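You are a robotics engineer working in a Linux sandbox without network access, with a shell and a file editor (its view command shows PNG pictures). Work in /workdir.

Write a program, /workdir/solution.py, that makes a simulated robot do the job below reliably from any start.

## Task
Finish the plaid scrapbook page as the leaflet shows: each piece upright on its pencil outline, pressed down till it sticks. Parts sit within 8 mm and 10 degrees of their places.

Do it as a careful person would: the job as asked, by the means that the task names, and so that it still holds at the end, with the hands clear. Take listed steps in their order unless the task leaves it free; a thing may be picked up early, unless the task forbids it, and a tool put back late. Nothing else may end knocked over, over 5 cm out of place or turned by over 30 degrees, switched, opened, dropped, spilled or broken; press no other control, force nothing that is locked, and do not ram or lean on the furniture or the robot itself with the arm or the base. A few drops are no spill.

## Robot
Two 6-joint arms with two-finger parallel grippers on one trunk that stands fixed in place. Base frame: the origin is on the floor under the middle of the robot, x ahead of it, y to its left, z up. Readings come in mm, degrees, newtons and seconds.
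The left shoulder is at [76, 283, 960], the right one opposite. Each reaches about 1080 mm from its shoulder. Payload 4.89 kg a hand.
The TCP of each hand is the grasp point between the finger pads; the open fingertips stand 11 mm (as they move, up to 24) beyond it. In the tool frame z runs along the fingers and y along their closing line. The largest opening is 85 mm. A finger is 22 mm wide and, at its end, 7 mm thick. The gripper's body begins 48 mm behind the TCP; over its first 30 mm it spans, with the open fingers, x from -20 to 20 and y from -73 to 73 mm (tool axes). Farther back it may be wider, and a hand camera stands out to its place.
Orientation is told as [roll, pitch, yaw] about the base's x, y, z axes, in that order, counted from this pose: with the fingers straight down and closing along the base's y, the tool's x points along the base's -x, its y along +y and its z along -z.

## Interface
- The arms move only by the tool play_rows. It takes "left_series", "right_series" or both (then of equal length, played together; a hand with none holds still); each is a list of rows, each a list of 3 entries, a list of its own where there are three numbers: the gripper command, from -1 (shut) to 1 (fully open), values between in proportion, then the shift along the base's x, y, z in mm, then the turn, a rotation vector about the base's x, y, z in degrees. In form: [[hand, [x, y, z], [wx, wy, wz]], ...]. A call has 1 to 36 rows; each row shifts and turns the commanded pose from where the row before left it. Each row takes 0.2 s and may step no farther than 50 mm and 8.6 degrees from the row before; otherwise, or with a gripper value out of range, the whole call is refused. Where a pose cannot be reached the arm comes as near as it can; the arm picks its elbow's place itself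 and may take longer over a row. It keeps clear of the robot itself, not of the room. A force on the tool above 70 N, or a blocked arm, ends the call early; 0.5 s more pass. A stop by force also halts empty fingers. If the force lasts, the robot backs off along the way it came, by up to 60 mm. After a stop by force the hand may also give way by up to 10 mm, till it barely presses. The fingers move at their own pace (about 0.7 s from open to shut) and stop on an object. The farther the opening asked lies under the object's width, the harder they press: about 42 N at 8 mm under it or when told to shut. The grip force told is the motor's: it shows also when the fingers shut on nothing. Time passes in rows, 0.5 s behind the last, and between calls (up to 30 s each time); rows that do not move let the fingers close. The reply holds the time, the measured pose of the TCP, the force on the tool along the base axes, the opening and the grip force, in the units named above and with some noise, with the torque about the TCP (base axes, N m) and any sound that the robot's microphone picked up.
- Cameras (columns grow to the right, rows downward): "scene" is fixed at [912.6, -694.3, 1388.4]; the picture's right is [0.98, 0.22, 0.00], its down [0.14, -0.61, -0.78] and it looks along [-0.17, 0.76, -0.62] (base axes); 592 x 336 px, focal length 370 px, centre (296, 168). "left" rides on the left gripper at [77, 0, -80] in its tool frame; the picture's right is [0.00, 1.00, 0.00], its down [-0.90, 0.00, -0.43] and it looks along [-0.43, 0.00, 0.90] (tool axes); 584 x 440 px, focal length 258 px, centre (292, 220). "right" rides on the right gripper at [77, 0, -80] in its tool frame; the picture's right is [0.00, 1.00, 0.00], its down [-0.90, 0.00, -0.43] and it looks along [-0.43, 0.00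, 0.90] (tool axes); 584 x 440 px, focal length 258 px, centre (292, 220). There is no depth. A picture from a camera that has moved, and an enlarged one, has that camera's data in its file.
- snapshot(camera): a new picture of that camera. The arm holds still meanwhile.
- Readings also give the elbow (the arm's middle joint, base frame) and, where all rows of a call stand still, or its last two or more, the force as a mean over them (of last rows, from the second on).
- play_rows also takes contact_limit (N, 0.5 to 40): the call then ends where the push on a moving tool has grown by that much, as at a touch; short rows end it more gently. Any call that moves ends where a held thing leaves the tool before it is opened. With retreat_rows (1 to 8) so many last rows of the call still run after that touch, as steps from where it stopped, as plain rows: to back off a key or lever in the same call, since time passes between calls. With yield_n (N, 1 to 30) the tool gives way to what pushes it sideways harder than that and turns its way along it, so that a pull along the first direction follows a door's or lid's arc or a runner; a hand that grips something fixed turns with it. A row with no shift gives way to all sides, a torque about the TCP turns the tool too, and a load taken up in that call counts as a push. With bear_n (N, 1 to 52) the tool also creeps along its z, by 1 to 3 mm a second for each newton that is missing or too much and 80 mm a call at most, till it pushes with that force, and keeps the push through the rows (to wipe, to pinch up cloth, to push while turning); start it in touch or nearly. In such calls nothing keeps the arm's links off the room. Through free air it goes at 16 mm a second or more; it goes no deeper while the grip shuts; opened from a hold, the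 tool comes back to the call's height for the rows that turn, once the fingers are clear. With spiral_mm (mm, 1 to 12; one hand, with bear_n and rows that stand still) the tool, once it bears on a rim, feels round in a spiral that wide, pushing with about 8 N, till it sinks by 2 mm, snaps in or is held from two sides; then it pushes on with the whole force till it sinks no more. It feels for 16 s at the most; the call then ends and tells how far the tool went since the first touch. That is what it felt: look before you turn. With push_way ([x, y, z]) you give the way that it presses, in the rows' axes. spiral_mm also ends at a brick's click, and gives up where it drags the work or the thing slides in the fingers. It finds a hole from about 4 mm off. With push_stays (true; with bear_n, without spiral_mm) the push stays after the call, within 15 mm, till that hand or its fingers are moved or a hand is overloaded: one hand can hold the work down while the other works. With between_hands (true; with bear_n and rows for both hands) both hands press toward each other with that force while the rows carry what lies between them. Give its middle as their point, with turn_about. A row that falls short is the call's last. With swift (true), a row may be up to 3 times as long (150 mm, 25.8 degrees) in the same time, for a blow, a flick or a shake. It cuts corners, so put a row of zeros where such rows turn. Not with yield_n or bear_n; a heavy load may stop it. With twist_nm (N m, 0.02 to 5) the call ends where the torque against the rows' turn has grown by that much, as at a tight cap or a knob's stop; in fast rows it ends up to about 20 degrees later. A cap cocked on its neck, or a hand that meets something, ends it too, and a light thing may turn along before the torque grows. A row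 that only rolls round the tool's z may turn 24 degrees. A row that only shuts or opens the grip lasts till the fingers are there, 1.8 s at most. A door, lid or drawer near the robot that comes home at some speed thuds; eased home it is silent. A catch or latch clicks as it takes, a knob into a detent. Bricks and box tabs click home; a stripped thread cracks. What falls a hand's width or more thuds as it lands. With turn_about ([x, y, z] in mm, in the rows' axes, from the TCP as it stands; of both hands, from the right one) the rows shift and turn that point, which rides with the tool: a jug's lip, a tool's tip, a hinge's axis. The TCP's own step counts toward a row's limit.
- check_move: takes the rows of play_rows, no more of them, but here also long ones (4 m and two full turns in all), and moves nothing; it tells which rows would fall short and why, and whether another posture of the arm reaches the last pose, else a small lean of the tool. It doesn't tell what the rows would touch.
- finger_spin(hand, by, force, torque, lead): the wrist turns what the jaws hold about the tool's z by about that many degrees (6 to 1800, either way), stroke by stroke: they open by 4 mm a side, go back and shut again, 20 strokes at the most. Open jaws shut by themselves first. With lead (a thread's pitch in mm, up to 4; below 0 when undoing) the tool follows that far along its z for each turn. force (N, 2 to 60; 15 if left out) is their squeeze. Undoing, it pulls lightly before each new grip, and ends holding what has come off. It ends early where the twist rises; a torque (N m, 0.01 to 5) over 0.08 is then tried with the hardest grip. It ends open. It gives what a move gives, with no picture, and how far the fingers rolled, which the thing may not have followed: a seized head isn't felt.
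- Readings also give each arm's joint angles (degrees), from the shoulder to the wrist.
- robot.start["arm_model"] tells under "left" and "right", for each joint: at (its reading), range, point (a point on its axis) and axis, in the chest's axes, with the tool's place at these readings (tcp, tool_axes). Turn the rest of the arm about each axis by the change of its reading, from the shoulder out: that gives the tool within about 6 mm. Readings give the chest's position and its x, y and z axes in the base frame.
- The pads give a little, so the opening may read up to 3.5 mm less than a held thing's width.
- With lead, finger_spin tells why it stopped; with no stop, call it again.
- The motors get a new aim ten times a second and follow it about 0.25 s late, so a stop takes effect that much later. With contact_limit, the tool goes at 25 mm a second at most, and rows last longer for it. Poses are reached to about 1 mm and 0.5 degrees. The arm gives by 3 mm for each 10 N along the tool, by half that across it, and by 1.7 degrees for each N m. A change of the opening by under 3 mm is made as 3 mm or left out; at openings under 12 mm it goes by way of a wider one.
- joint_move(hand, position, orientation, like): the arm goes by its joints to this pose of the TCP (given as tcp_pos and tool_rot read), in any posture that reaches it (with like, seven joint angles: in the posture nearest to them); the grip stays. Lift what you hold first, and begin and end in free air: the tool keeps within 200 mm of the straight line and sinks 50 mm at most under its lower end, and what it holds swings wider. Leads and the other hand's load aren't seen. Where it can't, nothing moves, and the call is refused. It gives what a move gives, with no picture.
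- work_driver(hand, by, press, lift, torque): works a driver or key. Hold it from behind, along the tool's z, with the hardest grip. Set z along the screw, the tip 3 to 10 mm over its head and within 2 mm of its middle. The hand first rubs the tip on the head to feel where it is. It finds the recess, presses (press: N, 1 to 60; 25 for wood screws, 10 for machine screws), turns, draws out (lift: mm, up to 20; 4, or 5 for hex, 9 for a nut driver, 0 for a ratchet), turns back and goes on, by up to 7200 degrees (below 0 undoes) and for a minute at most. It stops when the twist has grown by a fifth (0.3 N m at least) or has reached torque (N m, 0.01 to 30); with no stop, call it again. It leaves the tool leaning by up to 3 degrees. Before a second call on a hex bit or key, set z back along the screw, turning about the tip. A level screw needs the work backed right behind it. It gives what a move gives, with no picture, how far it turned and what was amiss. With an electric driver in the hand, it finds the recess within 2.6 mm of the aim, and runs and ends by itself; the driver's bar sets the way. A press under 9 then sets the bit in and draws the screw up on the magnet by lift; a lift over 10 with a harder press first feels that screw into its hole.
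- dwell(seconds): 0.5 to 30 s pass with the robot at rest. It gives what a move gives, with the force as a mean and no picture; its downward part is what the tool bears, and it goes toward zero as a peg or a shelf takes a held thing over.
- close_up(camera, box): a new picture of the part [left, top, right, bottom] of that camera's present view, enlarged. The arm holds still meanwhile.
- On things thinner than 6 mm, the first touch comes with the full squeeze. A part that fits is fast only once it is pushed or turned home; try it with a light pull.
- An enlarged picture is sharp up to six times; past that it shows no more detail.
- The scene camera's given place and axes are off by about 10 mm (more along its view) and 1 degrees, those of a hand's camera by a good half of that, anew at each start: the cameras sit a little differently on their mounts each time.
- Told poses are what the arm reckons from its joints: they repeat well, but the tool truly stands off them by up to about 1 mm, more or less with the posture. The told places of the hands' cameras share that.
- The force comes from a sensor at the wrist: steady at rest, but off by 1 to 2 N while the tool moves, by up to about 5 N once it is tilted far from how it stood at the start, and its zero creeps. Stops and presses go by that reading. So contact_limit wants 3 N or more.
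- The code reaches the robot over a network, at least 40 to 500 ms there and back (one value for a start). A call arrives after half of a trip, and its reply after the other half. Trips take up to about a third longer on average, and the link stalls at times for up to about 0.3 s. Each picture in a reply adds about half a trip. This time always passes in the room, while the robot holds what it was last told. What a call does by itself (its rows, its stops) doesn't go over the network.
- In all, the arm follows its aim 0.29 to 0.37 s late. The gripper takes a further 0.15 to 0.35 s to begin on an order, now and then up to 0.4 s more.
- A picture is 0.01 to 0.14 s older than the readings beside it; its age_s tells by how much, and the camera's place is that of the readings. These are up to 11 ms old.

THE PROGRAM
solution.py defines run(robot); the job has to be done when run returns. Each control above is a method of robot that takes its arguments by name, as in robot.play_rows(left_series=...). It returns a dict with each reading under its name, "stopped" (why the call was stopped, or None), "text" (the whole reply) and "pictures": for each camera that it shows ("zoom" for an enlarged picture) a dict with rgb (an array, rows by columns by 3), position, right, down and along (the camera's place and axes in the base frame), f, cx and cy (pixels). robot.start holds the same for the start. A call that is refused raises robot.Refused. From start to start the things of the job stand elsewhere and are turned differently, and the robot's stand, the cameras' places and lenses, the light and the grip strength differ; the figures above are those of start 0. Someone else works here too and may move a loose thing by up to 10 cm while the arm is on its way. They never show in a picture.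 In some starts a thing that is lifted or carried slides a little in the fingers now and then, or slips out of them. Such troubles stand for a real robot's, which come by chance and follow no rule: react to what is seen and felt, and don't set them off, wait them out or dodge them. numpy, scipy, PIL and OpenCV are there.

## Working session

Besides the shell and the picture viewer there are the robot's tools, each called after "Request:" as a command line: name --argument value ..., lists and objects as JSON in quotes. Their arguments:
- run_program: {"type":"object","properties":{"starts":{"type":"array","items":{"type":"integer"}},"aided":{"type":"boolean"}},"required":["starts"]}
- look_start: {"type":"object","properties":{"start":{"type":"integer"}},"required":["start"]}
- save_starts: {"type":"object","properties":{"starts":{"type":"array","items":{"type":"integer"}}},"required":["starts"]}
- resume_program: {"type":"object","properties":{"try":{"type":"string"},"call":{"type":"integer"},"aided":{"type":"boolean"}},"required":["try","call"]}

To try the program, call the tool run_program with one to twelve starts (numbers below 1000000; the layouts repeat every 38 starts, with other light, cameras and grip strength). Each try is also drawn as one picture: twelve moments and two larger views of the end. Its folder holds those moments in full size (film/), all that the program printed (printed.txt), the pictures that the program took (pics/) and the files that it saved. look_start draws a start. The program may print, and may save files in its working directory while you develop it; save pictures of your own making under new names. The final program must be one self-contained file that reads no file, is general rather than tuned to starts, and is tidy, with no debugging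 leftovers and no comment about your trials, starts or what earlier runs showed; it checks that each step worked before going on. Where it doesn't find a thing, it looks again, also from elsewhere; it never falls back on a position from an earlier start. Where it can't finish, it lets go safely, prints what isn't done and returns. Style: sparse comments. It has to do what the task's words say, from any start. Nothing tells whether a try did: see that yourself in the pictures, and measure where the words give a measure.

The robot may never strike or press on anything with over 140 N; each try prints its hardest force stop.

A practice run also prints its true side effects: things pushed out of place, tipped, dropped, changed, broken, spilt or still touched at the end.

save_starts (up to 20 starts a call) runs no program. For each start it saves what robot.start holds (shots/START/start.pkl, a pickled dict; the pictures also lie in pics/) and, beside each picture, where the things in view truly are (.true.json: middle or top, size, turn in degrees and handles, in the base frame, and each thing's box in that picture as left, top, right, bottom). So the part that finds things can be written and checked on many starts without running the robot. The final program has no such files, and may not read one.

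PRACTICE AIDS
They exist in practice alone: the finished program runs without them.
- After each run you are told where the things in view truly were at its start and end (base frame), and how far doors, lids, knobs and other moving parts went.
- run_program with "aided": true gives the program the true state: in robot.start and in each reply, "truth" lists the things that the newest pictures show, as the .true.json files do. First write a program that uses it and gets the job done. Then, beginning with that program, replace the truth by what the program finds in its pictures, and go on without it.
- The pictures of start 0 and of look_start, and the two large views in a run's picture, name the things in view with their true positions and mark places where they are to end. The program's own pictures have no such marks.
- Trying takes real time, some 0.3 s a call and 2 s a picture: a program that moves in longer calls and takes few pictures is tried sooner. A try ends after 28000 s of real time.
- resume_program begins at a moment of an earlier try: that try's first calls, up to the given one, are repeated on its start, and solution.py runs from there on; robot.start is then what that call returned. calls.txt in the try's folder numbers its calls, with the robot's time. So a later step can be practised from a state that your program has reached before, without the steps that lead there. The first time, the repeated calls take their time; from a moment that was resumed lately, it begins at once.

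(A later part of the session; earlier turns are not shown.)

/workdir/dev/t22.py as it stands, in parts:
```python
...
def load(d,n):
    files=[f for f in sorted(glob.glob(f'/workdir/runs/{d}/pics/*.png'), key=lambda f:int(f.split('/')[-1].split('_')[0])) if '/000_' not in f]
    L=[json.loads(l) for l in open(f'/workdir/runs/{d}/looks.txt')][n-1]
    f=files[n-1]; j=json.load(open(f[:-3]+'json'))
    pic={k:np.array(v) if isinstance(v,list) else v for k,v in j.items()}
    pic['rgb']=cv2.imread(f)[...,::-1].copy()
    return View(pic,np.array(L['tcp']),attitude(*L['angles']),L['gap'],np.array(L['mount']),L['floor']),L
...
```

View /workdir/pics/tile.png

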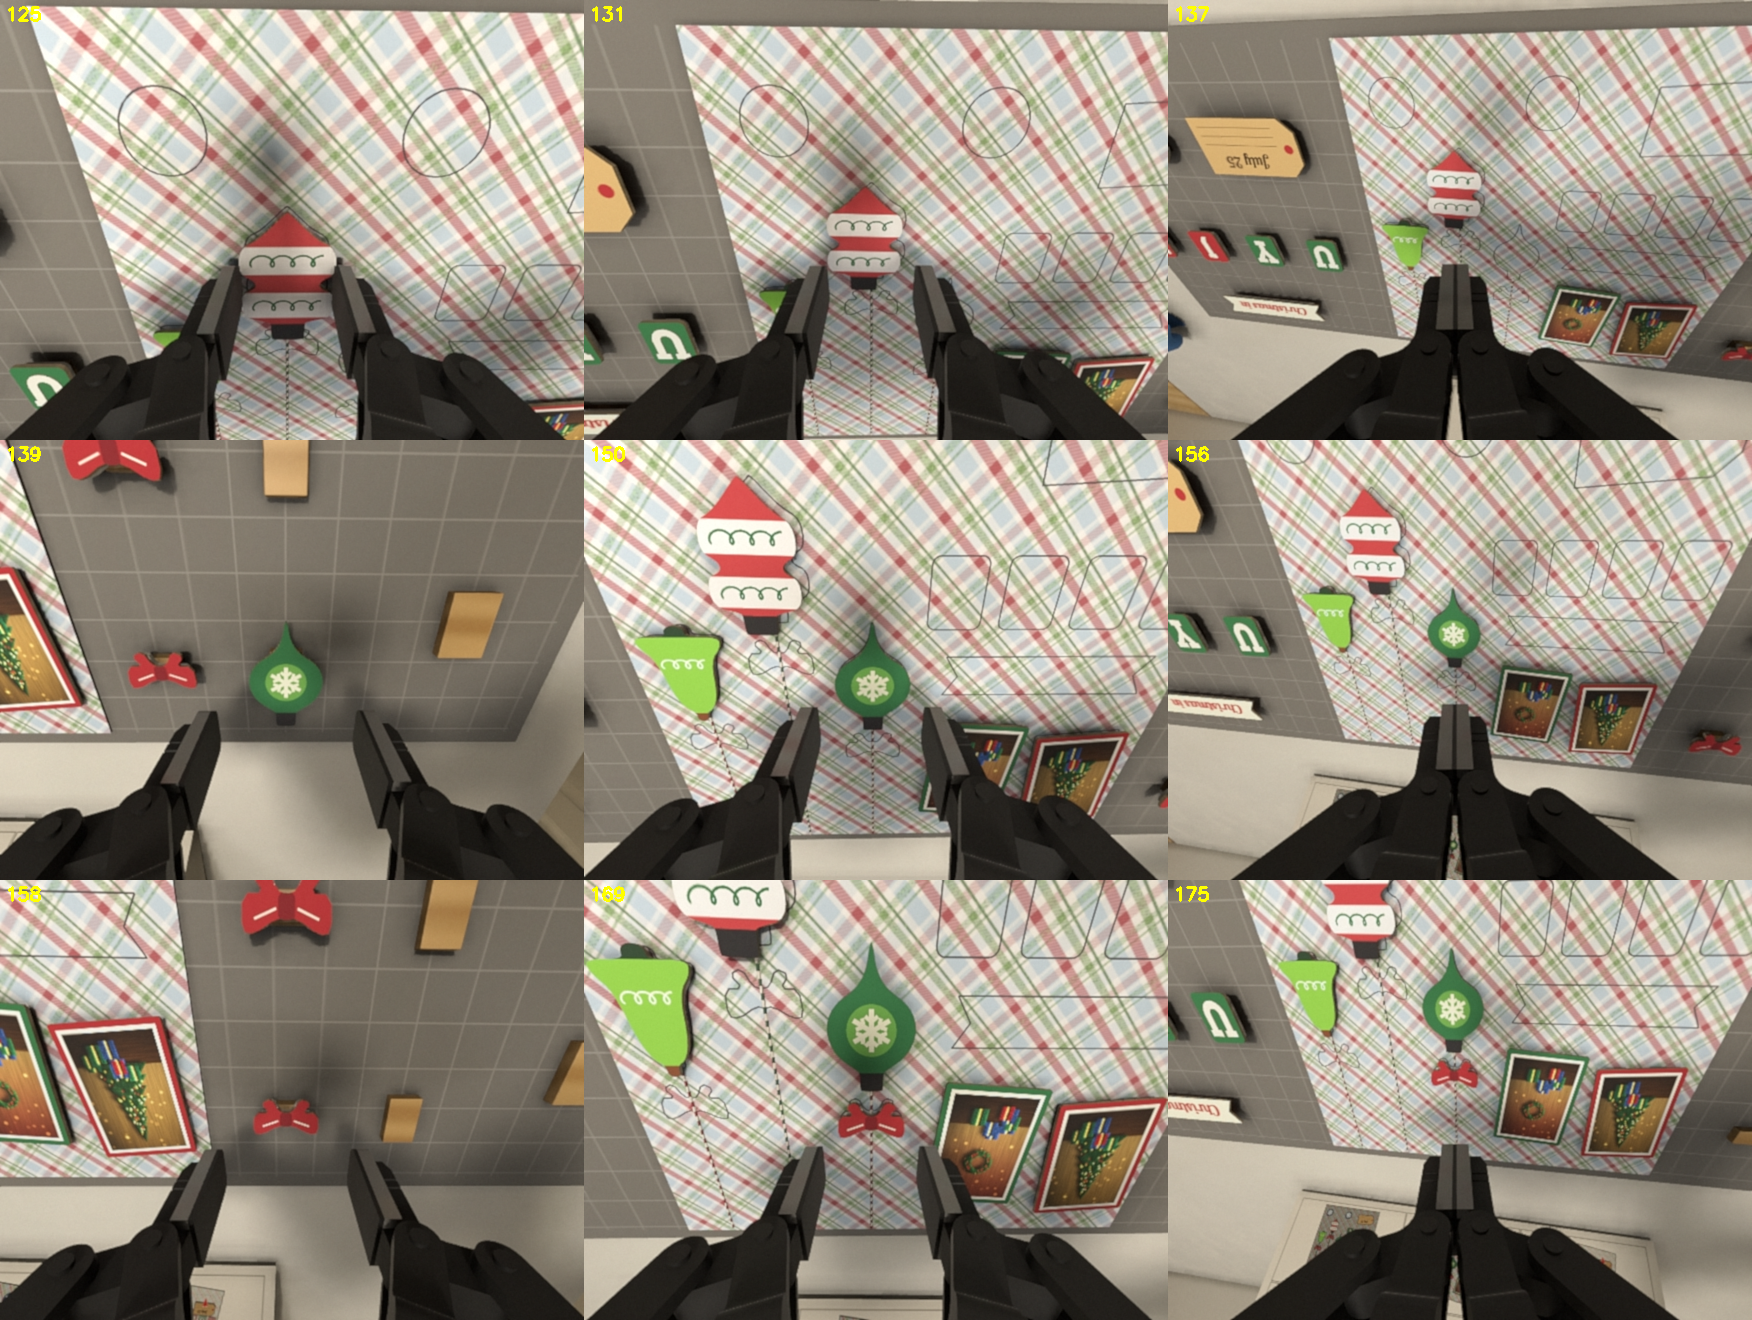

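```bash
cd /workdir && ls runs/078_start802/pics | grep png | tr '\n' ' ' | cut -c1-900; python - <<'E'
import cv2, json, numpy as np, glob
def crop(f, c, z=752.5):
    j=json.load(open(f[:-3]+'json')); im=cv2.imread(f)
    u,v=np.meshgrid(np.linspace(-45,45,300),np.linspace(50,-50,333))
    a=np.radians(-45); X=c[0]+np.cos(a)*u-np.sin(a)*v; Y=c[1]+np.sin(a)*u+np.cos(a)*v
    P=np.dstack([X,Y,np.full_like(X,z)])-j['position']
    d=P@j['along']; x=P@j['right']/d*j['f']+j['cx']; y=P@j['down']/d*j['f']+j['cy']
    o=cv2.remap(im,np.float32(x),np.float32(y),cv2.INTER_CUBIC)
    cv2.putText(o,f.split('_start')[1].replace('/pics/',' '),(4,16),0,.5,(0,0,0),2); return o
rows=[]
for s,c in (809,(698,-136)),(802,(698,-64)):
    fs=sorted(glob.glob(f'runs/078_start{s}/pics/*.png'))
    sel=[f for f in fs if 122<=int(f.split('/')[-1][:3])<=160]
    sel=[sel[i] for i in (0,1,2,5,6)]+[fs[-1]]
    rows.append(np.hstack([crop(f,c) for f in sel]))
cv2.imwrite('pics/tile.png',np.vstack(rows))
E
```

```text
000_left.png 000_right.png 000_scene.png 003_right.png 006_right.png 008_right.png 011_right.png 014_right.png 016_right.png 019_right.png 021_right.png 029_left.png 032_left.png 034_left.png 037_left.png 039_left.png 042_left.png 044_left.png 051_left.png 055_right.png 059_left.png 065_left.png 071_left.png 077_left.png 080_left.png 086_left.png 091_left.png 097_left.png 100_left.png 106_left.png 111_left.png 117_left.png 119_left.png 125_left.png 131_left.png 137_left.png 139_left.png 145_left.png 150_left.png 156_left.png 158_left.png 164_left.png 169_left.png 175_left.png 177_left.png 182_left.png 187_left.png 192_left.png 194_left.png 200_left.png 205_left.png 211_left.png 214_right.png 220_right.png 225_right.png 231_right.png 233_right.png 238_right.png 244_right.png 249_right.png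 251_right.png 257_right.png 261_right.png 263_right.png 266_left.png 270_right.png 272_right.png 274_
```

View /workdir/pics/tile.png

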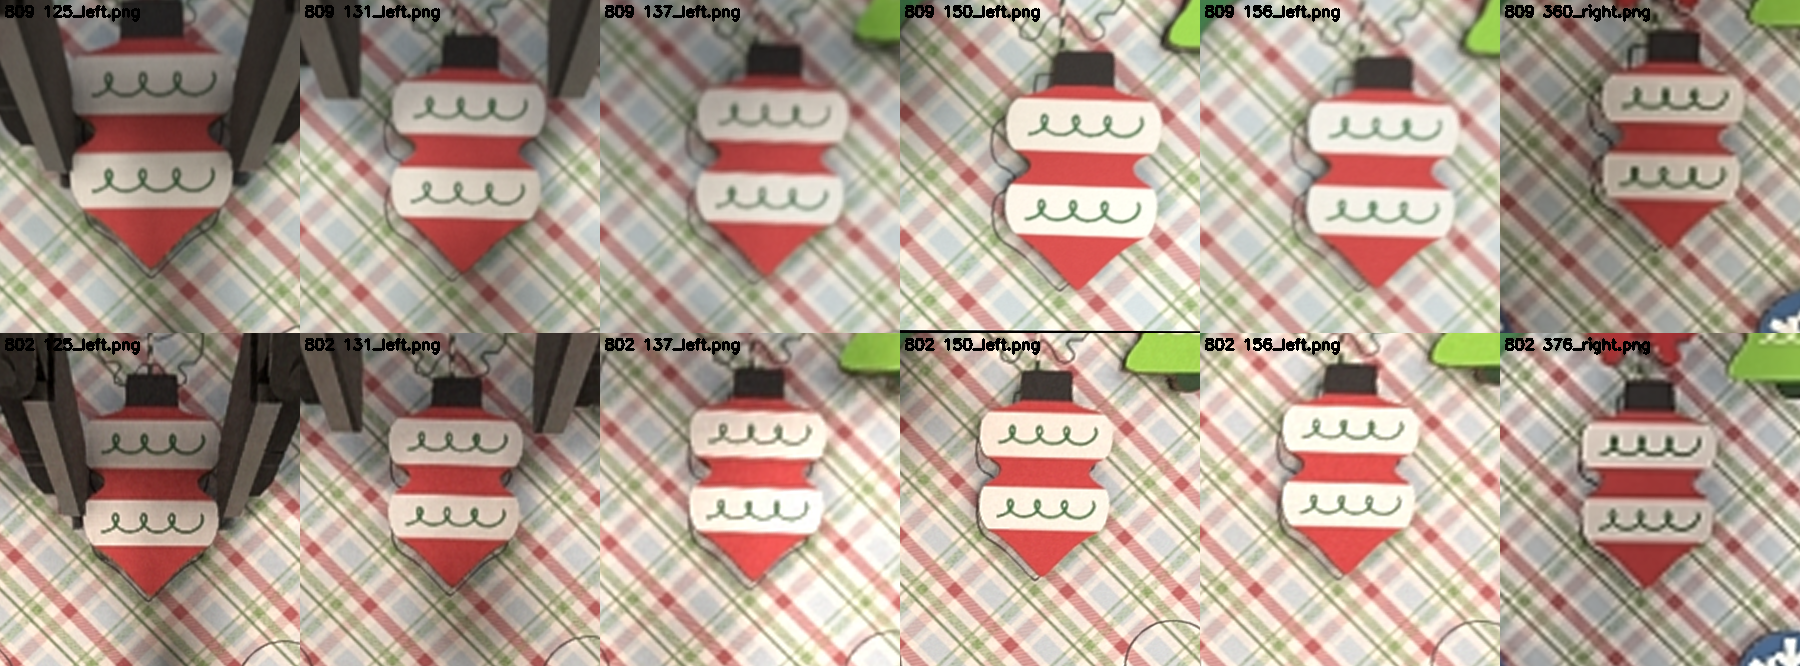

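```bash
cd /workdir && cmp solution.py runs/078_start800/solution.py && echo "identical to the tested file"; grep -n -E '#|"""' solution.py | cut -c1-150 | head -120
```

```text
identical to the tested file
1:"""Finish the plaid scrapbook page: lay each piece on its pencil outline and press it down.
6:"""
20:CAMERA = 77, 0, -80  # in the tool frame
22:ON_MAT, ON_PAGE, ON_BLOCK = 3.5, 5, 10.5  # the top of a piece that lies there
23:BITES = 4, 3.2, 2.6, 2  # how far the fingers reach down an edge, clear of the sticky underside
28:LOOKOUTS = (280, -60, 380), (60, -60, 300), (330, 30, 330), (300, -160, 450)  # from the middle of the page
33:# The leaflet's steps: each piece's outline as (x, y, angle) from the middle of the page.
45:# Where a piece can be pinched, best first: (x, y, direction of closing, width).
103:# Each piece from above in mm, as layers of (colour, polygons); the first polygon is its outline.
164:# top: the height of the middle of its face; lean: a rotation vector about the base's x and y.
171:    """A step did not work."""
208:    """Where points of a piece's face are in space."""
243:    """Two hues and a brightness on a log scale, so that light and colour cast only add to them."""
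248:    """Colours made as bright as the seen ones, and washed out where that saturates a camera."""
254:    """How far the fingertips stand beyond the TCP at an opening."""
259:    """A hand camera's picture, with the camera's place corrected by the error of its mount."""
303:        """The colours, or as "detail" what is left of them without the soft shadows."""
318:    """How a flat thing looks: values and their weights on a grid in its own frame."""
335:        """The best distinct poses, from a coarse search within reach of a place."""
356:        """Correlation with a view, leaving out any even slope of the light."""
372:        """The best match near a guess; in space, its height and lean are fitted too."""
389:    """A piece's pattern. The brightness around it is only known on the mat."""
405:    """A bright square with a dark border, at any turn and table height: its pose and height."""
423:    """Pixels on the page's edges, with the outward direction of each in the page's frame."""
440:    """Adjust page pose, page height and camera mount to the page's edges in the views.
443:    """
477:    """The page's pose, turned so that the leaflet's layout falls on the pencil lines."""
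490:    """Places in a view that look like a piece, within a reach and a turn of a guess."""
511:    """A piece's place, height and lean from views on different sides of it."""
530:    """How far the lowest corner of a fingertip lies below the TCP."""
535:    """The stance that pinches a piece, or one that far above it."""
544:    """A grasp, shallower ones, and ones more upright than a leaning piece, each with its risk."""
561:    """The stance that brings the lowest corner of the shut fingertips to a place."""
575:    """The free space beside the closed fingers; less than none if they would stand on something."""
584:    """The corners of the cheapest way from the first place to the second, by short hops between places."""
623:        """Reach to spare, angle of the last joint, and the place of the forearm's end."""
648:        """The way through the stances, in steps, as straight as the reach allows."""
662:        """Go through the stances; tells why it was stopped, if it was."""
689:        """Go down to a height; tells whether something was touched first."""
705:        """A picture from a place, or from as near to it as the arm gets."""
714:        """Set down whatever is held, and rise."""
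751:        """All that lies on the table, as (polygon, height), but for one piece."""
763:        """Find the page and fit both hands' cameras to it, looking from elsewhere if need be."""
802:        """A picture of the whole page. Its pose is found afresh by its edges and checked by its plaid."""
817:        """Follow the loose page by its plaid. That repeats, so only a small shift can be trusted."""
836:        """The known pieces that the middle of this one lies over."""
840:        """What looks like a missing piece, likeliest first, as each hand sees its side of the table."""
850:        """Find the pieces on the blocks where they wait."""
858:        """Look from more places for the missing pieces, and closely at all that could be one."""
874:        """A close picture of a piece from one side, turning the hand or keeping back if it lies far."""
886:        """How a piece lies that may have fallen: flat, leaning or on top of another."""
903:        """Reach to spare, or less than none if the wrist can't turn so or comes near the leaflet."""
911:        """The ways to pinch a piece, each with its awkwardness and the room here and at the outline."""
925:        """The easiest way to bring a fitting piece to its outline; the hand tilts to reach far."""
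945:        """Hover over a piece and take a close look at it."""
957:        """Pinch a piece by its edges, a little deeper if the fingers have just missed."""
976:        """Tip a piece off what it may have stuck to, toward the middle of the page."""
985:        """Stances that take a piece round the others rather than over them, where there is room."""
1008:        """Carry the piece until a look shows it just over its outline."""
1032:        """Take a piece to its outline and set it down; tells how it lies then."""
1046:        # With no room beside the outline, the fingertips stay above the neighbours.
1057:        """Press with a corner of the shut fingers, to which a piece can't cling as to their flat ends.
1060:        """
1073:        """Press a piece down until a look shows that it has stayed as it lay."""
1089:        """Get a piece onto its outline and press it down; tells whether that went without a hitch."""
1113:        """Look at the page and strike off the pieces that don't sit on their outlines."""
1126:        """Press the pieces that a fallen one may have pulled loose as it was lifted."""
1137:        """Of the first unfinished step, the piece hardest to reach, while the fingers have most room."""
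```

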